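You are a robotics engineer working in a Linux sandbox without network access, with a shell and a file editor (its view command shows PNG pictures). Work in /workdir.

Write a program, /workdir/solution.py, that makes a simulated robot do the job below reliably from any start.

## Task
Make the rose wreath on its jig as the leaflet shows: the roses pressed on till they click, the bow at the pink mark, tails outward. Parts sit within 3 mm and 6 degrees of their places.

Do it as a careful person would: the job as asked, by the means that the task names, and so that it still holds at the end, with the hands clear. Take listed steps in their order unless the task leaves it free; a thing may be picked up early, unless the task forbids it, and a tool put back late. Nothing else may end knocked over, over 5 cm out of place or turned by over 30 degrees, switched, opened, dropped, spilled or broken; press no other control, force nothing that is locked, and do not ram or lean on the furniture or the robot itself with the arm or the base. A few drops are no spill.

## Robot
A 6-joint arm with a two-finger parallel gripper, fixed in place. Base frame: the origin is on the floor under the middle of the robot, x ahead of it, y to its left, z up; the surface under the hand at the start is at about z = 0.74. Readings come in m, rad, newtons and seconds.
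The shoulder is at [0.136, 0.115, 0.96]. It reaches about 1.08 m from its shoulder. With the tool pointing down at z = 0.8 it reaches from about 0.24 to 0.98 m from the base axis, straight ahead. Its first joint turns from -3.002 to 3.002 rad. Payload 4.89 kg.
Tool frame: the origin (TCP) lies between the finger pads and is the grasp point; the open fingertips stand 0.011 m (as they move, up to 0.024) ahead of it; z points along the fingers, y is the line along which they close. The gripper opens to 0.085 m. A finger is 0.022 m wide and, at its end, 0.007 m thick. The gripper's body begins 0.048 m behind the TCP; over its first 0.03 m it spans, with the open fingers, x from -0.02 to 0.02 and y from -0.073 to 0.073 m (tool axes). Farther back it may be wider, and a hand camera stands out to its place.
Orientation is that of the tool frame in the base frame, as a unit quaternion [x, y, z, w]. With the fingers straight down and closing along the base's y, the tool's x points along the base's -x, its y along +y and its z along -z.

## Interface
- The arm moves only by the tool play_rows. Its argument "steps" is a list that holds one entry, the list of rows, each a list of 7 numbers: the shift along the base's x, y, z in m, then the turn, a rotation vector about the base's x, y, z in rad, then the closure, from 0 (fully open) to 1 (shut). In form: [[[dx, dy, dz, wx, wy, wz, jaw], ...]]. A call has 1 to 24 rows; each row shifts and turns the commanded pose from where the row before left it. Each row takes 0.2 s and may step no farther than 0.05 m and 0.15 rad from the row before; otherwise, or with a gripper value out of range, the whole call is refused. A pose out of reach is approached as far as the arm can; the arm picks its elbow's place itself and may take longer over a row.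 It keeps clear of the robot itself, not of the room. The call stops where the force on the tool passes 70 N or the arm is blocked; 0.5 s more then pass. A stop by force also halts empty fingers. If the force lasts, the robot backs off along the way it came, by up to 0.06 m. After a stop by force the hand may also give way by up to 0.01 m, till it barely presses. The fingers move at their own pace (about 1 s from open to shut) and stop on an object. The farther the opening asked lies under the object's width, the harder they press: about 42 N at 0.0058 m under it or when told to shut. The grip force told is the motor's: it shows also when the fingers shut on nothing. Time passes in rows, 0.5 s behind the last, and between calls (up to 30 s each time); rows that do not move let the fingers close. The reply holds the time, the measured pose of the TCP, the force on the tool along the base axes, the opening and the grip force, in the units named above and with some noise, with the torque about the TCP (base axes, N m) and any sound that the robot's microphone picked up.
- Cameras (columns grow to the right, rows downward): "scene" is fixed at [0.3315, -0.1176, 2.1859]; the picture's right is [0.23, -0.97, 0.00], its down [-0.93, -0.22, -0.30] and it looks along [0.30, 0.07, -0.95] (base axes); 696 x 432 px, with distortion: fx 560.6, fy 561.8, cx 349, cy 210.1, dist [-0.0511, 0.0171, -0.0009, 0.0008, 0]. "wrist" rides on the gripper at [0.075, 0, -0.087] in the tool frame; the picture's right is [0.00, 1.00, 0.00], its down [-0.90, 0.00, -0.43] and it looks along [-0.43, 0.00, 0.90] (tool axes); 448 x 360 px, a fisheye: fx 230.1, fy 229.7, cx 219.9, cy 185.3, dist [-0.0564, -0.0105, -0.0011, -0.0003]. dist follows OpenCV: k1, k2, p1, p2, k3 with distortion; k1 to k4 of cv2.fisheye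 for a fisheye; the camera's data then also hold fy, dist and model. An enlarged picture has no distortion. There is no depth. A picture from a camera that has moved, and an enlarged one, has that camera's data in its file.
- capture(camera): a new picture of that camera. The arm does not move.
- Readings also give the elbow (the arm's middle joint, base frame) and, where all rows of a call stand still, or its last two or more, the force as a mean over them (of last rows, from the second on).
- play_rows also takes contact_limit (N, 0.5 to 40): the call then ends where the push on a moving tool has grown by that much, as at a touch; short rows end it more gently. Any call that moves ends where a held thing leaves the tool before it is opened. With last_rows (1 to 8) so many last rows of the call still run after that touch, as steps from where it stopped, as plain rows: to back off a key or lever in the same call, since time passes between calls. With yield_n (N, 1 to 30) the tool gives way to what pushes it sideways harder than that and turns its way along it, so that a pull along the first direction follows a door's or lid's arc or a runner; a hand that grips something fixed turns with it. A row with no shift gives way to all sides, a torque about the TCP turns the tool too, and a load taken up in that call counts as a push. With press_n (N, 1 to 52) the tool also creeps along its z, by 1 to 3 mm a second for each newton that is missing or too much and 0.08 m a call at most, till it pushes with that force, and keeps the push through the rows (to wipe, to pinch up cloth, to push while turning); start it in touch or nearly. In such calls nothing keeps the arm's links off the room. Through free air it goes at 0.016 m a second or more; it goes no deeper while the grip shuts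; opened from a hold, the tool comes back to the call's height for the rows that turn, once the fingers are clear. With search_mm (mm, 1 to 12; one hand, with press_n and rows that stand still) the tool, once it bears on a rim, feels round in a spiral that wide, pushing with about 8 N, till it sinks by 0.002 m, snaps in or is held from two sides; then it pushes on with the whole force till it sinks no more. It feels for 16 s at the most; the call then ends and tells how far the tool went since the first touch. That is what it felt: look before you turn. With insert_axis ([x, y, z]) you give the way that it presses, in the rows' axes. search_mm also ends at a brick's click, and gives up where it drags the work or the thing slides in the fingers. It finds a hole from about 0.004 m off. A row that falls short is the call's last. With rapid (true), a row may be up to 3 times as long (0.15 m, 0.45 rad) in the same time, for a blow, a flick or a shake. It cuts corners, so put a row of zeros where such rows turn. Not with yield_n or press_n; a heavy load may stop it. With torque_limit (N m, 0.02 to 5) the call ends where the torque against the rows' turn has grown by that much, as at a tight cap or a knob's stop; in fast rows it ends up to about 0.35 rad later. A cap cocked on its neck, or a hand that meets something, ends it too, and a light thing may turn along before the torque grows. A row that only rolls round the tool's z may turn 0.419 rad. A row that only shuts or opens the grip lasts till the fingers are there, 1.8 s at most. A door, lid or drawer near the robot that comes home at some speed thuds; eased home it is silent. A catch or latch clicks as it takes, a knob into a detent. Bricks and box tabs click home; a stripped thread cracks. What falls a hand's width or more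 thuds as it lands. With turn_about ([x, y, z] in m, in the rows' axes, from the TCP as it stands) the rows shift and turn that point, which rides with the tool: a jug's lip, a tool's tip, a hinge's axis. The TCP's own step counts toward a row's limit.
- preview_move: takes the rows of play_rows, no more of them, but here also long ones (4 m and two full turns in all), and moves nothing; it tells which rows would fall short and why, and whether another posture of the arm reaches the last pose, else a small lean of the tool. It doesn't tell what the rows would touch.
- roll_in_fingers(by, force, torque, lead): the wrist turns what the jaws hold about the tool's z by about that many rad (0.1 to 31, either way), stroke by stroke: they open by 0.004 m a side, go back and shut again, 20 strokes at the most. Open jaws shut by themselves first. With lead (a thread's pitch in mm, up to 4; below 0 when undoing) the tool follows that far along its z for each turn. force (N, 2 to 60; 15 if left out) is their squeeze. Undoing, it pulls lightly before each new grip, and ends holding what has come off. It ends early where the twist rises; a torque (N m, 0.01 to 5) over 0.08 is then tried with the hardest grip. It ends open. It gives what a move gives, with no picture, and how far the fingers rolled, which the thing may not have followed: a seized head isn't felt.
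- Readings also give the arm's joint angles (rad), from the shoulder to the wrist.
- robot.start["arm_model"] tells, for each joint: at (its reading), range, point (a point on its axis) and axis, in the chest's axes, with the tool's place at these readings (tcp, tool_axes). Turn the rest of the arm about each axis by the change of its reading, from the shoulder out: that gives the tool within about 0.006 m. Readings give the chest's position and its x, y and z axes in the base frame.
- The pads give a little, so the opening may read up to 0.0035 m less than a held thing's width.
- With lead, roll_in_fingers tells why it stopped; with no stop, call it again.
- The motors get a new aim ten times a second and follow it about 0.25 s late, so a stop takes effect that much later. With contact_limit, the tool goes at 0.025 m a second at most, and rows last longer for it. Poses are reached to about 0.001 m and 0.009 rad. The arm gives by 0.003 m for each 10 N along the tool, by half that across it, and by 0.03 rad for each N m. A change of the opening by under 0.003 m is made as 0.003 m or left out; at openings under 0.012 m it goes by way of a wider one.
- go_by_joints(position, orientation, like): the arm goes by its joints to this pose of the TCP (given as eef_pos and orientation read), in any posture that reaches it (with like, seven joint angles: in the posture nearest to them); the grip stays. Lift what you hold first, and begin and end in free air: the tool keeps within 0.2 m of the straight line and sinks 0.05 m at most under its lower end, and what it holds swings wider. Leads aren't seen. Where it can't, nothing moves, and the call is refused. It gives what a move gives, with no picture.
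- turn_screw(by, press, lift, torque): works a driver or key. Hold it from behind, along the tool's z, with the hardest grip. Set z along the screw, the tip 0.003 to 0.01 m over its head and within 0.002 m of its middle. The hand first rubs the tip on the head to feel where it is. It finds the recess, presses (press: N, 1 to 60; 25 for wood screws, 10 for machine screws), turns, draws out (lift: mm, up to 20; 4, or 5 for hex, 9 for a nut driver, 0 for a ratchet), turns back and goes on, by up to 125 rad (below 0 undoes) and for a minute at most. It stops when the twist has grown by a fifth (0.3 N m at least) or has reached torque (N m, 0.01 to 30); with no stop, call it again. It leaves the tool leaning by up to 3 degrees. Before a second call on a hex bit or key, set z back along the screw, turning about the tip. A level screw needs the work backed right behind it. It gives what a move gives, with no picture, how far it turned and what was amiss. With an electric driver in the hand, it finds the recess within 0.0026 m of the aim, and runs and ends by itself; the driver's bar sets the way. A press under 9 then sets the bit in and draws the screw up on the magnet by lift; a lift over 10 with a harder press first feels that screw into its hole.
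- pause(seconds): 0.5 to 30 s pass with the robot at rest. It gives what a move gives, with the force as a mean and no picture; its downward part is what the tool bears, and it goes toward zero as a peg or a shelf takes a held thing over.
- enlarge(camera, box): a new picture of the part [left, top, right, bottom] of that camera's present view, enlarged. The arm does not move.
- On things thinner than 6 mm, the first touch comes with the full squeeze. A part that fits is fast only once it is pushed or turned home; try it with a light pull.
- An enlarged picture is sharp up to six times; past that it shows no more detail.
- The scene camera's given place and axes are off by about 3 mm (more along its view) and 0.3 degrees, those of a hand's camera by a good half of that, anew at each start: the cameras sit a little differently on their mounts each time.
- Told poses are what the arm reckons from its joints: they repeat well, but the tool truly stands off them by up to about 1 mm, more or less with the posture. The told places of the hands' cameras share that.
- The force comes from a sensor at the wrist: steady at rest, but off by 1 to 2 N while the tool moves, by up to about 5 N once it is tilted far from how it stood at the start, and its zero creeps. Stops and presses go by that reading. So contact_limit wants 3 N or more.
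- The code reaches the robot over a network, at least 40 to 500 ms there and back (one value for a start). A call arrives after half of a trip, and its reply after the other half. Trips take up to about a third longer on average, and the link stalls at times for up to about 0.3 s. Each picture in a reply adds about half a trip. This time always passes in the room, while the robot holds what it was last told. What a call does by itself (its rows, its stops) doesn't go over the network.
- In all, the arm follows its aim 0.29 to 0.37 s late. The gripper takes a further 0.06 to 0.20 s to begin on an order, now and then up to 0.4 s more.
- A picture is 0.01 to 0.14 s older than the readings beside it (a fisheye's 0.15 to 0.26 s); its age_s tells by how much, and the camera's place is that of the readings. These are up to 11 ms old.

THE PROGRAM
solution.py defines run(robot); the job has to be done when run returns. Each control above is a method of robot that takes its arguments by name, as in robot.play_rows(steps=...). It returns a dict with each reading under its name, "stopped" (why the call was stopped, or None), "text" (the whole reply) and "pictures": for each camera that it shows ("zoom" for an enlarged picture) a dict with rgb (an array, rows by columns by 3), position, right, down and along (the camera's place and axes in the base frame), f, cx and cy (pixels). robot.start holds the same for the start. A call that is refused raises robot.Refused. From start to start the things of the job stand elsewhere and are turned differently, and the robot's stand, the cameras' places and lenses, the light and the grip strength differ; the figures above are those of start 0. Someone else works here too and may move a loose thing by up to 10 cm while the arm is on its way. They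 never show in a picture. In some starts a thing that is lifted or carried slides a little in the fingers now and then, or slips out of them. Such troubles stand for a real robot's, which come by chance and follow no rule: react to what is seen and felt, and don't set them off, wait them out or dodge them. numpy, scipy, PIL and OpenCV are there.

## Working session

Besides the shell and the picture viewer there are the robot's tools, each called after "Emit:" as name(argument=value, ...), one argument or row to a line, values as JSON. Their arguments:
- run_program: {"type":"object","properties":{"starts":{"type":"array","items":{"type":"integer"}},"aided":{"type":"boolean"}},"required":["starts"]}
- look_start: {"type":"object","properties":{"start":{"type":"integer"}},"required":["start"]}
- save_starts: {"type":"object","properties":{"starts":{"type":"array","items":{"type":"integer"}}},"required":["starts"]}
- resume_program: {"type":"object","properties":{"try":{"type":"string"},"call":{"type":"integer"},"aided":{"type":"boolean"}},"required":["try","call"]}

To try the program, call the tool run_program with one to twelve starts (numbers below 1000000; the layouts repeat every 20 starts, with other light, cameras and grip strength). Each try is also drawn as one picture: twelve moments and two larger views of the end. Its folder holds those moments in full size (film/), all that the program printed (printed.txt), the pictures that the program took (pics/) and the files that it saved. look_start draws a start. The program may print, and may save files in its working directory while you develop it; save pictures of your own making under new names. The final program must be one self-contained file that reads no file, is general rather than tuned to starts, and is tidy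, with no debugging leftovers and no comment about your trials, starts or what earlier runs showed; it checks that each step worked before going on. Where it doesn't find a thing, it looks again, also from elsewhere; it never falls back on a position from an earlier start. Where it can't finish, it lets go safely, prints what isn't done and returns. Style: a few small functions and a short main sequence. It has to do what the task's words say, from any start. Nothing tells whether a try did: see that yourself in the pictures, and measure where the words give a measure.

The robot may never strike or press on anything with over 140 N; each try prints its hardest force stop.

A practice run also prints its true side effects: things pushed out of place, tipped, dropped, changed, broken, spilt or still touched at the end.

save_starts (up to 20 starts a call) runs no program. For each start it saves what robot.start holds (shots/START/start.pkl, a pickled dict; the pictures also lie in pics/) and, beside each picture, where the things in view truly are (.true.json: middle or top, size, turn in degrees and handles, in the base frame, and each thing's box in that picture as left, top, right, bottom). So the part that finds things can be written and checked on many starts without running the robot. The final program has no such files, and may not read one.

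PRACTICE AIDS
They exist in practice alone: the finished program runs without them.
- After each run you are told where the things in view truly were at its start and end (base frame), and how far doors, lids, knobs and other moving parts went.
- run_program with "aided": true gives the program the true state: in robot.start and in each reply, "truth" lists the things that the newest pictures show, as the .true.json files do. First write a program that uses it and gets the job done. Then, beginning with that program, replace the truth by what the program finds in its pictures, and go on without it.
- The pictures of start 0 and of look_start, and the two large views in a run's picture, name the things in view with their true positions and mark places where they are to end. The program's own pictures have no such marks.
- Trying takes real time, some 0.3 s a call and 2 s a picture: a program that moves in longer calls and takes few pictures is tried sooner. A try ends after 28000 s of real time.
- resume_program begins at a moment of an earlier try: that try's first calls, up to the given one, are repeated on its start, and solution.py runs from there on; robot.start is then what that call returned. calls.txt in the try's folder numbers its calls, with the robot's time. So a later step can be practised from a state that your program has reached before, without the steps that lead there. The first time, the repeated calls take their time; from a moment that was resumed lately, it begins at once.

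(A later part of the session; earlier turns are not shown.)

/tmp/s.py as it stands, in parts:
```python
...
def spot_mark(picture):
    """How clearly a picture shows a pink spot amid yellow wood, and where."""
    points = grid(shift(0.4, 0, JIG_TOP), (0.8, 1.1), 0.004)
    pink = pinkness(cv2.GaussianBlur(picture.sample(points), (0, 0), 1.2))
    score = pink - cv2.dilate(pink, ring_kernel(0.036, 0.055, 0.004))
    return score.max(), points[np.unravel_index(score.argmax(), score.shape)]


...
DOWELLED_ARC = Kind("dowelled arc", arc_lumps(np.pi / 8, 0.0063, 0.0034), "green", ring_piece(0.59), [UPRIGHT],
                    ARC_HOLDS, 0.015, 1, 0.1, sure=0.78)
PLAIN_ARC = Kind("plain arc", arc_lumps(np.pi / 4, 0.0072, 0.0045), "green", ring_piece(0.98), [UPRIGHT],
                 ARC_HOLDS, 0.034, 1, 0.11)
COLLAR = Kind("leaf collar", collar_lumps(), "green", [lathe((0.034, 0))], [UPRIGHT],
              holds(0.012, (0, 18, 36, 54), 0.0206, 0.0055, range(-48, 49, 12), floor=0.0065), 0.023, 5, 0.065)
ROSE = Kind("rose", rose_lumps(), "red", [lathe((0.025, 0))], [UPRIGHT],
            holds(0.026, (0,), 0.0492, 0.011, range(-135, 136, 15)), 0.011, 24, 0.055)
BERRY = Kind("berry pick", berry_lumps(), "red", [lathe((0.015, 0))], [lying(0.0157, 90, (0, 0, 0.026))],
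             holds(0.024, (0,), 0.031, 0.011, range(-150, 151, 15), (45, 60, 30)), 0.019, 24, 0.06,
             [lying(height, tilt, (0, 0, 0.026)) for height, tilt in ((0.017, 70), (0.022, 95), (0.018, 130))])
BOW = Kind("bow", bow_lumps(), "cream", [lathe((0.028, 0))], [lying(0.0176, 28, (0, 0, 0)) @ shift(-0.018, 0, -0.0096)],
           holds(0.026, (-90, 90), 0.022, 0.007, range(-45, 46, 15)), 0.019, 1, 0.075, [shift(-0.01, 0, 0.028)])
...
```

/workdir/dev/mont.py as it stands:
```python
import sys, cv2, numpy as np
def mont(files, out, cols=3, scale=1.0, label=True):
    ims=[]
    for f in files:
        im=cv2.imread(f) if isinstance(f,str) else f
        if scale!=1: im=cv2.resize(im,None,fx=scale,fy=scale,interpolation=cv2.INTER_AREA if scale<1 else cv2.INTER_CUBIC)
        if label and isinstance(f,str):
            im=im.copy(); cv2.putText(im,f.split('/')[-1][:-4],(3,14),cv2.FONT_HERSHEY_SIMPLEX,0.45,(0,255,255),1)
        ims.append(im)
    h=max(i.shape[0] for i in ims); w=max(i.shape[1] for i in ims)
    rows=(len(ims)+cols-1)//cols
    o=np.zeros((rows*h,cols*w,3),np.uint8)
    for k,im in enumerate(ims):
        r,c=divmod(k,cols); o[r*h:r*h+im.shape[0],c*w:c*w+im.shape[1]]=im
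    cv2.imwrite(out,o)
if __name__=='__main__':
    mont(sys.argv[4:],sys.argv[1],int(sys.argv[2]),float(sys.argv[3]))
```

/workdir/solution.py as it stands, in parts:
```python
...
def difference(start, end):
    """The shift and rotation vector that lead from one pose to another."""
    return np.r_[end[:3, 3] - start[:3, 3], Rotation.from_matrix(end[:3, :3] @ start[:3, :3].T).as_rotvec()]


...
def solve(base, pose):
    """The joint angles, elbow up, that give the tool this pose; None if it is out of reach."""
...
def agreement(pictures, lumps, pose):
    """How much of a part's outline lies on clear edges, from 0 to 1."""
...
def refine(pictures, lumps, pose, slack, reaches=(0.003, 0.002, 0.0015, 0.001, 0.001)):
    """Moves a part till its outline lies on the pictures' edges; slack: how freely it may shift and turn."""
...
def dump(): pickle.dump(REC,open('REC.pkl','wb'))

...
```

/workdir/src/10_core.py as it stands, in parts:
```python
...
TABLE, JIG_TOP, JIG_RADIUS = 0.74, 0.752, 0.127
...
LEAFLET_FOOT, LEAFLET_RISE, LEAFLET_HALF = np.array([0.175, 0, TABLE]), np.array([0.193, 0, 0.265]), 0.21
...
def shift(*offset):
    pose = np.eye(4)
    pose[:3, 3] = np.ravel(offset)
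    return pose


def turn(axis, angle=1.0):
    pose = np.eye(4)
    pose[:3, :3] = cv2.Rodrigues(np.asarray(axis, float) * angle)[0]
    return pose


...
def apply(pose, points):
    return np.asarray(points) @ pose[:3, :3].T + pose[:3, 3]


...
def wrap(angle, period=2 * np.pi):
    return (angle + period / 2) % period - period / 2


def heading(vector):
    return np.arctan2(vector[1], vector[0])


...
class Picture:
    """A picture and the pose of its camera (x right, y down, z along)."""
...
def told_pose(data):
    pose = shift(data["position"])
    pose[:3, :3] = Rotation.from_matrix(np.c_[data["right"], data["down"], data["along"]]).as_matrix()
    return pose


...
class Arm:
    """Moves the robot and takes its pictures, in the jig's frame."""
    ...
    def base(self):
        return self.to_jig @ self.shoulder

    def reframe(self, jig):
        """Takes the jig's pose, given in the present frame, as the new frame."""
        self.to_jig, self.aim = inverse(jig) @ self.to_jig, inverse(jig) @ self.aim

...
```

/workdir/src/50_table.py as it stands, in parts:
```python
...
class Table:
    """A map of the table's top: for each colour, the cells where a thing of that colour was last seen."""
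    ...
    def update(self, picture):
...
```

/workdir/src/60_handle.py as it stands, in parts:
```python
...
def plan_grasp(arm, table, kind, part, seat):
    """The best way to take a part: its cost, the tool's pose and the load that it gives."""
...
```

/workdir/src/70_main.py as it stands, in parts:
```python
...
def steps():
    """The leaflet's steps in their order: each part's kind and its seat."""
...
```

```bash
cd /workdir && ls -la src && cat src/[1-9]*.py > /tmp/s.py && python -c "exec(open('/tmp/s.py').read()); print('ok', len(open('/tmp/s.py').readlines()))"; cat dev/base.py | head -40
```

```text
total 76
drwxr-xr-x 2 agent agent  4096 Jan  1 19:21 .
drwxr-xr-x 8 agent agent  4096 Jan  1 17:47 ..
-rw-r--r-- 1 agent agent 20030 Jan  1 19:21 10_core.py
-rw-r--r-- 1 agent agent  5800 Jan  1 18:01 20_jig.py
-rw-r--r-- 1 agent agent  5260 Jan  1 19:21 30_fit.py
-rw-r--r-- 1 agent agent  6786 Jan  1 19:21 40_parts.py
-rw-r--r-- 1 agent agent  7758 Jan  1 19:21 50_table.py
-rw-r--r-- 1 agent agent 10037 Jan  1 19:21 60_handle.py
-rw-r--r-- 1 agent agent  2516 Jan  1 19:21 70_main.py
ok 1218
import numpy as np, cv2, pickle
from scipy.spatial.transform import Rotation as Rot
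DOWN=np.diag([-1.,1,-1])
def Rz(a): return Rot.from_rotvec([0,0,a]).as_matrix()
def Ry(a): return Rot.from_rotvec([0,a,0]).as_matrix()
def Rx(a): return Rot.from_rotvec([a,0,0]).as_matrix()
CAMP=np.array([0.075,0,-0.087])
class Arm:
    def __init__(s,robot):
        s.r=robot; s.last=robot.start; s.sync(); s.jaw=0.
    def sync(s):
        s.p=np.array(s.last['eef_pos']); s.R=Rot.from_quat(s.last['orientation']).as_matrix()
    def move(s,p=None,R=None,jaw=None,step=0.045,astep=0.14,still=0,**kw):
        p=s.p if p is None else np.array(p,float); R=s.R if R is None else R
        if jaw is not None: s.jaw=jaw
        d=p-s.p; w=Rot.from_matrix(R@s.R.T).as_rotvec()
        n=max(1,int(np.ceil(max(np.linalg.norm(d)/step,np.linalg.norm(w)/astep))))
        rows=[[*map(float,d/n),*map(float,w/n),float(s.jaw)]]*n+[[0,0,0,0,0,0,float(s.jaw)]]*still
        s.p,s.R=p,R
        for i in range(0,len(rows),24):
            s.last=s.r.play_rows(steps=[rows[i:i+24]],**kw)
            if s.last['stopped']:
                print('stopped:',s.last['stopped']); s.sync(); break
        return s.last
    def cam(s):
        c=s.r.start['pictures']['wrist']
        return s.p+s.R@CAMP
    def zoom(s,pt,rad):
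        P=s.R.T@(np.array(pt)-s.p)-CAMP
        ax=np.array([[0,1,0],[-0.903,0,-0.4296],[-0.4296,0,0.903]])
        q=ax@P
        th=np.arctan2(np.hypot(q[0],q[1]),q[2]); td=th*(1-0.0564*th**2-0.0105*th**4)
        uv=np.array([219.9,185.3])+230*td*q[:2]/max(np.hypot(q[0],q[1]),1e-9)
        h=230*rad/np.linalg.norm(q)
        box=[max(0,uv[0]-h),max(0,uv[1]-h),min(448,uv[0]+h),min(360,uv[1]+h)]
        return s.r.enlarge(camera='wrist',box=[int(round(b)) for b in box])['pictures']['zoom']
    def view(s,pt,dist,yaw,tilt,rad,up=0.3):
        # camera looks at pt from a direction 'tilt' off the vertical; pt lies 'up' rad above the optical axis
        R=Rz(yaw)@Ry(-(tilt+up-0.444))@DOWN
        d=Rz(yaw)@np.array([np.sin(tilt),0,-np.cos(tilt)])
```

```bash
cd /workdir && cat > dev/t17.py <<'EOF'
exec(open('/workdir/dev/lib.py').read())
import time
KN={'dowelled boxwood arc':DOWELLED_ARC,'plain boxwood arc':PLAIN_ARC,'leaf collar':COLLAR,'rose head':ROSE,'berry pick':BERRY,'bow pick':BOW}
class Rb: pass
for s in range(20):
    S=pickle.load(open(f'/workdir/shots/{s}/start.pkl','rb')); rb=Rb(); rb.start=S
    T=json.load(open(f'/workdir/shots/{s}/pics/000_scene.true.json'))['things']
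    arm=Arm(rb)
    sc,mark=max(spot_mark(Picture(d,told_pose(d))) for d in S['pictures'].values())
    L=[t for t in T if t['name']=='leaflet']
    if not L: print(s,'no leaflet',[t['name'] for t in T]); continue
    L=L[0]; yaw=wrap(np.radians(L['yaw']),np.pi/2) if s not in (14,15,18) else None
    if yaw is None:
        a=heading(np.array(L['centre'])-mark); yaw=a+wrap(np.radians(L['yaw'])-a,np.pi/2)
    arm.reframe(shift(*mark[:2],0)@turn(Z,yaw)@shift(0.033,0,0))
    lc=apply(arm.to_jig,L['centre']); arm.leaflets=[shift(LEAFLET_FOOT+[0,lc[1],0])]
    table=Table(arm.leaflets); out=[]; t0=time.time()
    for t in T:
        if t['name'] not in KN: continue
        k=KN[t['name']]; c=apply(arm.to_jig,t['centre']); a=np.radians(t['yaw'])-yaw
        seat=[q for kk,q in steps() if kk is k][0]
        B=shift(*c[:2],TABLE)
        if 'arc' in k.name: P=B@turn(Z,a)@shift(0.0147,0,0)
        elif k is BERRY: P=B@turn(Z,a)@k.rests[0]
        elif k is BOW: P=shift(c)@turn(Z,a-np.pi/2)@turn(Y,np.radians(t['tilt']))@shift(-0.0197,0,-0.0053)
        else: P=B@turn(Z,a)
        cost,tool,load=plan_grasp(arm,table,k,P,seat)
        if cost==np.inf: out.append('%s INF(%.2f,%.2f r%.2f)'%(k.name,*c[:2],np.hypot(*t['centre'][:2])))
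        elif not load.direct or cost>0.9: out.append('%s %s %.1f l%.0f'%(k.name[:5],'D' if load.direct else 'S',cost,np.degrees(np.arccos(-tool[2,2]))))
    print(s,'base',arm.base[:2,3].round(2),'%.0fs'%(time.time()-t0),'; '.join(out),flush=True)
EOF
python dev/t17.py
```

```text
0 no leaflet ['dowelled boxwood arc', 'plain boxwood arc', 'dowelled boxwood arc', 'plain boxwood arc', 'leaf collar', 'leaf collar', 'leaf collar', 'leaf collar', 'berry pick', 'berry pick', 'bow pick', 'rose head', 'rose head', 'rose head', 'rose head']
1 no leaflet ['dowelled boxwood arc', 'plain boxwood arc', 'dowelled boxwood arc', 'plain boxwood arc', 'leaf collar', 'leaf collar', 'leaf collar', 'leaf collar', 'berry pick', 'berry pick', 'bow pick', 'rose head', 'rose head', 'rose head', 'rose head']
2 no leaflet ['dowelled boxwood arc', 'plain boxwood arc', 'dowelled boxwood arc', 'plain boxwood arc', 'leaf collar', 'leaf collar', 'leaf collar', 'leaf collar', 'berry pick', 'berry pick', 'bow pick', 'rose head', 'rose head', 'rose head', 'rose head']
3 no leaflet ['dowelled boxwood arc', 'plain boxwood arc', 'dowelled boxwood arc', 'plain boxwood arc', 'leaf collar', 'leaf collar', 'leaf collar', 'leaf collar', 'berry pick', 'berry pick', 'bow pick', 'rose head', 'rose head', 'rose head', 'rose head']
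4 no leaflet ['dowelled boxwood arc', 'plain boxwood arc', 'dowelled boxwood arc', 'plain boxwood arc', 'leaf collar', 'leaf collar', 'leaf collar', 'leaf collar', 'berry pick', 'berry pick', 'bow pick', 'rose head', 'rose head', 'rose head', 'rose head']
5 no leaflet ['dowelled boxwood arc', 'plain boxwood arc', 'dowelled boxwood arc', 'plain boxwood arc', 'leaf collar', 'leaf collar', 'leaf collar', 'leaf collar', 'berry pick', 'berry pick', 'bow pick', 'rose head', 'rose head', 'rose head', 'rose head']
6 no leaflet ['dowelled boxwood arc', 'plain boxwood arc', 'dowelled boxwood arc', 'plain boxwood arc', 'leaf collar', 'leaf collar', 'leaf collar', 'leaf collar', 'berry pick', 'berry pick', 'bow pick', 'rose head', 'rose head', 'rose head', 'rose head']
7 no leaflet ['dowelled boxwood arc', 'plain boxwood arc', 'dowelled boxwood arc', 'plain boxwood arc', 'leaf collar', 'leaf collar', 'leaf collar', 'leaf collar', 'berry pick', 'berry pick', 'bow pick', 'rose head', 'rose head', 'rose head', 'rose head']
8 no leaflet ['dowelled boxwood arc', 'plain boxwood arc', 'dowelled boxwood arc', 'plain boxwood arc', 'leaf collar', 'leaf collar', 'leaf collar', 'leaf collar', 'berry pick', 'berry pick', 'bow pick', 'rose head', 'rose head', 'rose head', 'rose head']
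9 no leaflet ['dowelled boxwood arc', 'plain boxwood arc', 'dowelled boxwood arc', 'plain boxwood arc', 'leaf collar', 'leaf collar', 'leaf collar', 'leaf collar', 'berry pick', 'berry pick', 'bow pick', 'rose head', 'rose head', 'rose head', 'rose head']
10 no leaflet ['dowelled boxwood arc', 'plain boxwood arc', 'dowelled boxwood arc', 'plain boxwood arc', 'leaf collar', 'leaf collar', 'leaf collar', 'leaf collar', 'berry pick', 'berry pick', 'bow pick', 'rose head', 'rose head', 'rose head', 'rose head']
11 no leaflet ['dowelled boxwood arc', 'plain boxwood arc', 'dowelled boxwood arc', 'plain boxwood arc', 'leaf collar', 'leaf collar', 'leaf collar', 'leaf collar', 'berry pick', 'berry pick', 'bow pick', 'rose head', 'rose head', 'rose head', 'rose head']
12 no leaflet ['dowelled boxwood arc', 'plain boxwood arc', 'dowelled boxwood arc', 'plain boxwood arc', 'leaf collar', 'leaf collar', 'leaf collar', 'leaf collar', 'berry pick', 'berry pick', 'bow pick', 'rose head', 'rose head', 'rose head', 'rose head']
13 no leaflet ['dowelled boxwood arc', 'plain boxwood arc', 'dowelled boxwood arc', 'plain boxwood arc', 'leaf collar', 'leaf collar', 'leaf collar', 'leaf collar', 'berry pick', 'berry pick', 'bow pick', 'rose head', 'rose head', 'rose head', 'rose head']
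14 no leaflet ['dowelled boxwood arc', 'plain boxwood arc', 'dowelled boxwood arc', 'plain boxwood arc', 'leaf collar', 'leaf collar', 'leaf collar', 'leaf collar', 'berry pick', 'berry pick', 'bow pick', 'rose head', 'rose head', 'rose head', 'rose head', 'bow block']
15 no leaflet ['dowelled boxwood arc', 'plain boxwood arc', 'dowelled boxwood arc', 'plain boxwood arc', 'leaf collar', 'leaf collar', 'leaf collar', 'leaf collar', 'berry pick', 'berry pick', 'bow pick', 'rose head', 'rose head', 'rose head', 'rose head', 'berry block']
16 no leaflet ['dowelled boxwood arc', 'plain boxwood arc', 'dowelled boxwood arc', 'plain boxwood arc', 'leaf collar', 'leaf collar', 'leaf collar', 'leaf collar', 'berry pick', 'berry pick', 'bow pick', 'rose head', 'rose head', 'rose head', 'rose head']
17 no leaflet ['dowelled boxwood arc', 'plain boxwood arc', 'dowelled boxwood arc', 'plain boxwood arc', 'leaf collar', 'leaf collar', 'leaf collar', 'leaf collar', 'berry pick', 'berry pick', 'bow pick', 'rose head', 'rose head', 'rose head', 'rose head']
18 no leaflet ['dowelled boxwood arc', 'plain boxwood arc', 'dowelled boxwood arc', 'plain boxwood arc', 'leaf collar', 'leaf collar', 'leaf collar', 'leaf collar', 'berry pick', 'berry pick', 'bow pick', 'rose head', 'rose head', 'rose head', 'rose head']
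19 no leaflet ['dowelled boxwood arc', 'plain boxwood arc', 'dowelled boxwood arc', 'plain boxwood arc', 'leaf collar', 'leaf collar', 'leaf collar', 'leaf collar', 'berry pick', 'berry pick', 'bow pick', 'rose head', 'rose head', 'rose head', 'rose head']
```

```bash
cd /workdir && python - <<'EOF'
s=open('dev/t17.py').read()
a=s.index("    L=[t for t in T if t['name']=='leaflet']"); b=s.index("    table=Table(")
s=s[:a]+"""    ya=[wrap(np.radians(t['yaw']),np.pi) for t in T if 'arc' in t['name']]; yaw=np.mean(ya)
    arm.reframe(shift(*mark[:2],0)@turn(Z,yaw)@shift(0.033,0,0)); arm.leaflets=[shift(LEAFLET_FOOT)]
"""+s[b:]
s=s.replace("print(s,'base'","print(s,np.degrees(ya).round(),'base'")
open('dev/t17.py','w').write(s)
EOF
python dev/t17.py
```

```text
0 [ 1.  3. 11.  9.] base [-0.69  0.12] 3s leaf  S 1.3 l24; leaf  S 1.3 l12; berry pick INF(0.21,0.24 r0.96); rose S 1.4 l30
1 [-31.  35.  76.  12.] base [-0.65  0.26] 3s leaf  S 1.6 l24; berry pick INF(0.36,0.24 r1.06)
2 [ 51. -88. -38.   5.] base [-0.71 -0.22] 3s leaf  S 1.3 l24; leaf collar INF(0.35,-0.18 r1.12); berry S 1.2 l0; bow S 1.4 l30
3 [-52.  -4.  61.  78.] base [-0.62  0.33] 3s leaf  S 1.9 l48; leaf collar INF(0.30,0.18 r0.99); leaf  S 1.5 l48; berry D 1.0 l45; berry D 1.1 l45; bow S 1.5 l30
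4 [-60.   0.  74.   2.] base [-0.7   0.15] 2s leaf  S 1.3 l24; leaf  S 1.3 l24; berry D 1.1 l33; rose S 1.3 l15
5 [ 77. -15.  18.  10.] base [-0.6   0.35] 2s dowelled arc INF(-0.19,0.31 r0.47); plain S 1.6 l45; leaf collar INF(0.31,0.19 r0.99); leaf  S 1.4 l36; berry pick INF(0.34,0.29 r1.00); berry pick INF(0.17,0.47 r0.83); bow INF(-0.02,-0.49 r1.07); rose S 1.6 l60; rose INF(0.09,0.42 r0.75)
6 [ 48.   5. -10.   3.] base [-0.74  0.1 ] 2s berry S 1.9 l47; berry S 1.2 l0; bow INF(0.16,-0.39 r1.08)
7 [-89.  13. -45.   1.] base [-0.66 -0.24] 2s leaf collar INF(0.19,-0.10 r0.92); leaf collar INF(0.31,-0.19 r1.03); berry D 1.6 l52; bow INF(0.37,-0.29 r1.09); rose S 1.4 l30
8 [ 87.  49. -88.  40.] base [-0.6   0.38] 2s dowelled arc INF(0.06,0.42 r0.72); plain arc INF(-0.13,0.17 r0.57); dowel S 1.3 l0; plain S 1.2 l0; leaf collar INF(0.08,0.16 r0.77); leaf collar INF(-0.11,0.34 r0.54); leaf  S 1.2 l0; leaf  S 1.3 l24; berry pick INF(0.18,0.10 r0.89); berry pick INF(0.26,0.39 r0.91); bow S 1.3 l2; rose INF(0.19,0.24 r0.86); rose INF(0.40,0.23 r1.07); rose S 1.2 l0; rose S 1.3 l15
9 [ 84. -61.  -6.   0.] base [-0.71 -0.15] 2s leaf  S 1.3 l12; berry S 1.8 l47; bow S 2.2 l40; rose S 1.3 l15; rose S 1.4 l30
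10 [ 39. -12. -49.  -7.] base [-0.7  -0.03] 3s leaf  S 1.3 l12; berry S 1.3 l0; bow D 1.0 l28
11 [-26.  -5.   0.   0.] base [-0.75 -0.05] 3s leaf  S 1.3 l24; berry S 1.4 l30; bow INF(0.19,-0.44 r1.08); rose S 1.4 l45
12 [ 57. -20.  47.   0.] base [-0.61  0.33] 3s berry D 1.1 l45; berry pick INF(0.26,0.14 r0.95); rose INF(0.36,0.35 r1.03)
13 [  4.   4.  52. -16.] base [-0.71  0.24] 3s leaf  S 1.3 l24; berry pick INF(-0.08,0.52 r0.74); bow INF(0.05,-0.48 r1.10)
14 [14. 85. 41. 35.] base [0.1  0.69] 1s dowelled arc INF(0.40,0.25 r0.59); plain arc INF(0.22,0.04 r0.71); dowelled arc INF(-0.25,0.16 r0.65); plain arc INF(-0.13,0.18 r0.58); leaf collar INF(0.10,-0.12 r0.85); leaf collar INF(0.25,-0.11 r0.86); leaf collar INF(-0.21,-0.10 r0.87); leaf collar INF(-0.36,-0.16 r0.98); berry pick INF(0.28,-0.19 r0.95); berry pick INF(0.26,-0.13 r0.88); bow INF(-0.36,-0.02 r0.86); rose INF(-0.01,0.17 r0.57); rose INF(0.37,0.04 r0.76); rose INF(-0.39,0.16 r0.72); rose INF(-0.49,0.10 r0.83)
15 [ 16. -17.  51. -46.] base [-0.55  0.45] 2s dowelled arc INF(-0.16,0.19 r0.52); plain arc INF(0.14,0.22 r0.79); dowelled arc INF(-0.23,0.00 r0.59); plain arc INF(-0.21,-0.20 r0.77); leaf collar INF(0.18,0.06 r0.88); leaf collar INF(0.26,0.14 r0.92); leaf collar INF(-0.13,-0.31 r0.90); leaf collar INF(-0.06,-0.46 r1.07); berry pick INF(0.27,0.42 r0.88); berry pick INF(0.41,0.08 r1.09); bow INF(-0.40,-0.12 r0.61); rose INF(0.00,0.42 r0.61); rose INF(0.14,0.41 r0.75); rose S 1.4 l30; rose S 1.4 l30
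16 [ -1. -13.  80.   7.] base [-0.63  0.29] 2s leaf  S 1.3 l24; berry D 1.2 l41; bow S 1.9 l45; rose INF(0.25,0.20 r0.95); rose S 1.3 l15
17 [-33. -87.  43.  -8.] base [-0.65 -0.24] 2s leaf  S 1.8 l48; berry S 1.3 l15; berry D 1.1 l33; bow INF(0.35,-0.18 r1.06); rose INF(-0.11,-0.54 r0.67)
18 [-31. -44. -11.  80.] base [-0.57  0.42] 1s dowelled arc INF(0.02,0.20 r0.68); plain arc INF(0.16,0.18 r0.83); dowelled arc INF(-0.20,0.10 r0.53); plain S 1.3 l0; leaf collar INF(0.22,0.08 r0.92); leaf collar INF(0.39,0.03 r1.09); leaf  S 1.4 l36; leaf  S 1.2 l0; berry pick INF(0.23,0.41 r0.86); berry pick INF(0.26,0.12 r0.93); bow S 2.0 l40; rose INF(0.27,0.29 r0.91); rose INF(-0.03,0.40 r0.60); rose S 1.2 l0; rose S 1.8 l60
19 [-72.  20.  -5. -30.] base [-0.68 -0.2 ] 2s 
```

```bash
cd /workdir && cat > dev/dbg.py <<'EOF'


# ======== development logging (not part of the final program)
import pickle, traceback, time as _time
np.set_printoptions(suppress=True, linewidth=220, precision=1)
_K = np.array([1000] * 3 + [57.3] * 3)
REC, _LOG, _S = {}, open('log.txt', 'w'), {'n': 0, 'arm': None, 'pic': None}
def log(*a):
    arm = _S['arm']
    print('%4d t%4.0f' % (_S['n'], arm.reading['t'] if arm else 0), *a, file=_LOG, flush=True)
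def keep(k, pic, **kw):
    ok, buf = cv2.imencode('.png', pic.data['rgb'])
    REC.setdefault(k, []).append(dict(data=dict(pic.data, rgb=buf), pose=pic.pose, tool=pic.tool, opening=pic.opening, n=_S['n'], **kw))
def _ps(P): return '(%.1f %.1f %.1f) yaw %.0f tilt %.0f' % (*(P[:3, 3] * 1000), np.degrees(heading(P[:3, 0])), np.degrees(np.arccos(np.clip(P[2, 2], -1, 1))))
class _Robot:
    def __init__(s, r): s._r, s.start, s.Refused = r, r.start, r.Refused
    def __getattr__(s, name):
        def call(**kw):
            out = getattr(s._r, name)(**kw); _S['n'] += 1
            if 'truth' in out: _S['truth'] = out['truth']
            if name == 'play_rows':
                opts = {k: v for k, v in kw.items() if k != 'steps'}
                extra = [l for l in out['text'].splitlines() if l.split(':')[0] not in ('t', 'eef_pos', 'orientation', 'wrist_force', 'mean force', 'moment', 'opening', 'finger_force', 'joint angles', 'elbow', 'chest position', 'chest axes', "joints allow a turn about the tool's z of", 'truth') and l.strip()]
                if opts or extra or out['stopped']:
                    log('   rows', opts, 'z %.1f F' % (out['eef_pos'][2] * 1000), np.array(out['wrist_force']), 'o %.1f' % (out['opening'] * 1000), ' | '.join(extra)[:260])
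            return out
        return call
def _wrap(name):
    def deco(f):
        g = globals()[name]
        globals()[name] = lambda *a, **k: f(g, *a, **k)
    return deco
_look = Arm.look
def _look2(self, point, radius):
    _S['pic'] = p = _look(self, point, radius); _S['arm'] = self
    keep('all', p, point=point, radius=radius, truth=_S.get('truth'))
    return p
Arm.look = _look2
@_wrap('match')
def _(g, pictures, kind, patch):
    P, fit = g(pictures, kind, patch); log('match', kind.name, _ps(P), 'fit %.2f' % fit)
    REC.setdefault('fits', []).append(dict(what='match', kind=kind.name, n=_S['n'], P=P, fit=fit, patch=patch, pics=list(range(len(REC['all']) - len(pictures), len(REC['all'])))))
    return P, fit
@_wrap('survey')
def _(g, arm, table, *a):
    g(arm, table, *a); log('survey'); REC.setdefault('maps', []).append({k: np.packbits(v) for k, v in table.layers.items()})
    REC.update(to_jig=arm.to_jig, mount=arm.mount, leaflets=arm.leaflets, base=arm.base)
@_wrap('pick_up')
def _(g, arm, tool, load):
    log('pick', load.kind.name, 'direct' if load.direct else 'STAGE', 'lean %.0f' % np.degrees(np.arccos(min(-tool[2, 2], 1))), 'q', np.degrees(solve(arm.base, tool)).round())
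    return g(arm, tool, load)
@_wrap('plan_grasp')
def _(g, *a):
    out = g(*a)
    if _S['arm'].reading['opening'] > 0.08: log('plan cost %.2f' % out[0])
    return out
@_wrap('see_load')
def _(g, arm):
    before, count = arm.load.pose.copy(), len(REC['all'])
    try: g(arm)
    finally:
        if len(REC['all']) > count:
            L = arm.load; fit = agreement([_S['pic']], L.kind.lumps, arm.tool @ L.pose)
            log('  load o %.1f fit %.2f -> %.2f' % (arm.reading['opening'] * 1000, agreement([_S['pic']], L.kind.lumps, arm.tool @ before), fit), difference(before, L.pose) * _K)
            REC.setdefault('fits', []).append(dict(what='load', kind=L.kind.name, n=_S['n'], P=arm.tool @ L.pose, before=arm.tool @ before, fit=fit, pics=[count]))
@_wrap('lower_into')
def _(g, arm, goal):
    ok = g(arm, goal); log('  lowered', ok, difference(goal, arm.tool) * _K); return ok
@_wrap('check_seated')
def _(g, arm, kind, seat):
    try: g(arm, kind, seat)
    finally:
        ids = list(range(len(REC['all']) - 3, len(REC['all'])))
        pics = [Picture(dict(d['data'], rgb=cv2.imdecode(d['data']['rgb'], 1)), d['pose'], d['tool'], d['opening']) for d in (REC['all'][i] for i in ids)]
        P = refine(pics, kind.lumps, seat, (0.003, 0.003, 0.003, 0.05, 0.05, 0.05)); fit = agreement(pics, kind.lumps, P)
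        log('SEATED', kind.name, 'fit %.2f' % fit, difference(seat, P) * _K)
        REC.setdefault('fits', []).append(dict(what='seat', kind=kind.name, n=_S['n'], P=P, fit=fit, pics=ids))
_print = print
def print(*a, **k):
    if 'file' not in k: log('PRINT', *a)
    _print(*a, **k)
_run = run
def run(robot):
    t0 = _time.process_time()
    try: _run(_Robot(robot))
    except Exception: log(traceback.format_exc()); _print(traceback.format_exc()[-400:])
    finally:
        log('cpu %.0f' % (_time.process_time() - t0)); pickle.dump(REC, open('REC.pkl', 'wb'))
EOF
cat > dev/mk.sh <<'EOF'
#!/bin/sh
cd /workdir
if [ "$1" = final ]; then cat src/[1-9]*.py > solution.py; else cat src/[1-9]*.py dev/dbg.py "$@" > solution.py; fi
python -m py_compile solution.py && wc -l solution.py
EOF
chmod +x dev/mk.sh; dev/mk.sh
```

```text
1306 solution.py
```

Emit:
run_program(
  starts=[0,1,3],
)

```text
start 0: the program ran to its end; ended at 1398 s after 729 calls; force stops 0; side effects: none; picture: runs/009_start0/film.png
truly, at the start (base frame, m): dowelled boxwood arc middle [0.647, 0.173, 0.763], turned 1.0 degrees; plain boxwood arc middle [0.766, 0.19, 0.751], turned 3.0 degrees; dowelled boxwood arc middle [0.493, -0.221, 0.763], turned 11.0 degrees; plain boxwood arc middle [0.68, -0.325, 0.751], turned 9.0 degrees; leaf collar middle [0.865, 0.146, 0.746], turned -97.0 degrees; leaf collar middle [0.998, 0.259, 0.746], turned 0.0 degrees; leaf collar middle [0.816, -0.312, 0.746], turned -3.0 degrees; leaf collar middle [0.919, -0.364, 0.746], turned -5.0 degrees; berry pick middle [0.939, 0.208, 0.752], turned -154.0 degrees; berry pick middle [0.749, 0.371, 0.756], turned -83.0 degrees; bow pick middle [0.805, -0.496, 0.773], turned -72.0 degrees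; rose head middle [0.515, 0.15, 0.761], turned 41.0 degrees; rose head middle [0.556, 0.345, 0.761], turned -165.0 degrees; rose head middle [0.531, -0.378, 0.761], turned -32.0 degrees; rose head middle [0.917, -0.471, 0.761], turned 33.0 degrees
truly, at the end (base frame, m): dowelled boxwood arc middle [0.759, -0.124, 0.775], turned -90.0 degrees; plain boxwood arc middle [0.686, -0.051, 0.763], turned -180.0 degrees; dowelled boxwood arc middle [0.759, 0.023, 0.775], turned 90.0 degrees; plain boxwood arc middle [0.833, -0.05, 0.763], turned 0.0 degrees; leaf collar middle [0.697, 0.008, 0.78], turned -90.0 degrees; leaf collar middle [0.826, -0.114, 0.78], turned -18.0 degrees; leaf collar middle [0.826, 0.011, 0.78], turned -18.0 degrees; leaf collar middle [0.701, -0.114, 0.78], turned -18.0 degrees; berry pick middle [0.759, 0.038, 0.784], turned 179.0 degrees; berry pick middle [0.759, -0.138, 0.784], turned 61.0 degrees; bow pick middle [0.651, -0.051, 0.779], turned -90.0 degrees; rose head middle [0.822, -0.113, 0.807], turned 20.0 degrees; rose head middle [0.697, 0.012, 0.807], turned 151.0 degrees; rose head middle [0.697, -0.112, 0.807], turned 8.0 degrees; rose head middle [0.822, 0.012, 0.807], turned -168.0 degrees
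Trying again: the fingers have missed the leaf collar.
Trying again: the fingers have missed the leaf collar.
Trying again: the fingers can't get round the berry pick.
The wreath is made.

start 1: the program ran to its end; ended at 1317 s after 656 calls; force stops 0; side effects: none; picture: runs/009_start1/film.png
truly, at the start (base frame, m): dowelled boxwood arc middle [0.692, 0.234, 0.763], turned -31.0 degrees; plain boxwood arc middle [0.496, 0.229, 0.751], turned 35.0 degrees; dowelled boxwood arc middle [0.522, -0.103, 0.763], turned 76.0 degrees; plain boxwood arc middle [0.472, -0.297, 0.751], turned 12.0 degrees; leaf collar middle [0.839, 0.173, 0.746], turned -103.0 degrees; leaf collar middle [0.913, 0.334, 0.746], turned -78.0 degrees; leaf collar middle [0.77, -0.315, 0.746], turned -56.0 degrees; leaf collar middle [0.91, -0.319, 0.746], turned -41.0 degrees; berry pick middle [0.776, 0.207, 0.756], turned -8.0 degrees; berry pick middle [0.994, 0.372, 0.756], turned 175.0 degrees; bow pick middle [0.773, -0.475, 0.773], turned -71.0 degrees; rose head middle [0.559, 0.387, 0.761], turned -142.0 degrees; rose head middle [0.711, 0.432, 0.761], turned -123.0 degrees; rose head middle [0.644, -0.39, 0.761], turned -164.0 degrees; rose head middle [0.63, -0.224, 0.761], turned -154.0 degrees
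truly, at the end (base frame, m): dowelled boxwood arc middle [0.76, 0.073, 0.775], turned 90.0 degrees; plain boxwood arc middle [0.686, 0.0, 0.763], turned -180.0 degrees; dowelled boxwood arc middle [0.761, -0.073, 0.775], turned -90.0 degrees; plain boxwood arc middle [0.833, 0.0, 0.763], turned 1.0 degrees; leaf collar middle [0.823, -0.067, 0.78], turned -90.0 degrees; leaf collar middle [0.822, 0.058, 0.78], turned -89.0 degrees; leaf collar middle [0.702, -0.063, 0.78], turned -14.0 degrees; leaf collar middle [0.701, 0.061, 0.78], turned -17.0 degrees; berry pick middle [0.759, 0.088, 0.784], turned -39.0 degrees; berry pick middle [0.737, -0.082, 0.794], turned 75.0 degrees; bow pick middle [0.773, -0.475, 0.773], turned -71.0 degrees; rose head middle [0.823, -0.062, 0.807], turned 172.0 degrees; rose head middle [0.822, 0.062, 0.807], turned -151.0 degrees; rose head middle [0.697, 0.062, 0.807], turned -123.0 degrees; rose head middle [0.698, -0.062, 0.807], turned -145.0 degrees; leaflet middle [1.023, 0.022, 0.873], turned -90.0 degrees
Trying again: the berry pick doesn't go into its place.
Trying again: the berry pick doesn't sit in its place.
Stopped: no berry pick is in sight. Not fitted: berry pick, bow.

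start 3: the program ran to its end; ended at 1401 s after 738 calls; force stops 0; side effects: none; picture: runs/009_start3/film.png
truly, at the start (base frame, m): dowelled boxwood arc middle [0.588, 0.149, 0.763], turned 128.0 degrees; plain boxwood arc middle [0.747, 0.166, 0.751], turned -4.0 degrees; dowelled boxwood arc middle [0.51, -0.096, 0.763], turned -119.0 degrees; plain boxwood arc middle [0.561, -0.282, 0.751], turned 78.0 degrees; leaf collar middle [0.86, 0.133, 0.746], turned -85.0 degrees; leaf collar middle [0.977, 0.184, 0.746], turned 157.0 degrees; leaf collar middle [0.868, -0.305, 0.746], turned -40.0 degrees; leaf collar middle [0.975, -0.503, 0.746], turned 77.0 degrees; berry pick middle [0.885, 0.41, 0.756], turned -139.0 degrees; berry pick middle [0.907, 0.257, 0.756], turned 147.0 degrees; bow pick middle [0.822, -0.505, 0.773], turned -105.0 degrees; rose head middle [0.593, 0.34, 0.761], turned 157.0 degrees; rose head middle [0.762, 0.37, 0.761], turned 110.0 degrees; rose head middle [0.75, -0.362, 0.761], turned 120.0 degrees; rose head middle [0.518, -0.537, 0.761], turned -167.0 degrees
truly, at the end (base frame, m): dowelled boxwood arc middle [0.76, -0.173, 0.775], turned -90.0 degrees; plain boxwood arc middle [0.833, -0.099, 0.763], turned 1.0 degrees; dowelled boxwood arc middle [0.759, -0.026, 0.775], turned 90.0 degrees; plain boxwood arc middle [0.686, -0.1, 0.763], turned -180.0 degrees; leaf collar middle [0.821, -0.041, 0.78], turned -89.0 degrees; leaf collar middle [0.82, -0.158, 0.78], turned 127.0 degrees; leaf collar middle [0.701, -0.163, 0.78], turned -18.0 degrees; leaf collar middle [0.697, -0.042, 0.78], turned -90.0 degrees; berry pick middle [0.885, 0.41, 0.756], turned -139.0 degrees; berry pick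 middle [0.907, 0.257, 0.756], turned 147.0 degrees; bow pick middle [0.822, -0.505, 0.773], turned -105.0 degrees; rose head middle [0.697, -0.162, 0.807], turned 113.0 degrees; rose head middle [0.697, -0.038, 0.807], turned 43.0 degrees; rose head middle [0.822, -0.037, 0.807], turned 137.0 degrees; rose head middle [0.822, -0.162, 0.807], turned -119.0 degrees; berry block middle [0.874, 0.307, 0.754], turned -88.0 degrees
Trying again: the dowelled arc has moved.
Trying again: the fingers have missed the leaf collar.
Trying again: the fingers have missed the leaf collar.
Trying again: the fingers can't get round the berry pick.
Trying again: the fingers can't get round the berry pick.
Trying again: the fingers can't get round the berry pick.
Trying again: the fingers can't get round the berry pick.
Trying again: the fingers can't get round the berry pick.
Trying again: the fingers can't get round the berry pick.
Trying again: the fingers can't get round the berry pick.
Trying again: the fingers can't get round the berry pick.
Stopped: the berry pick can't be fitted. Not fitted: berry pick, berry pick, bow.
```

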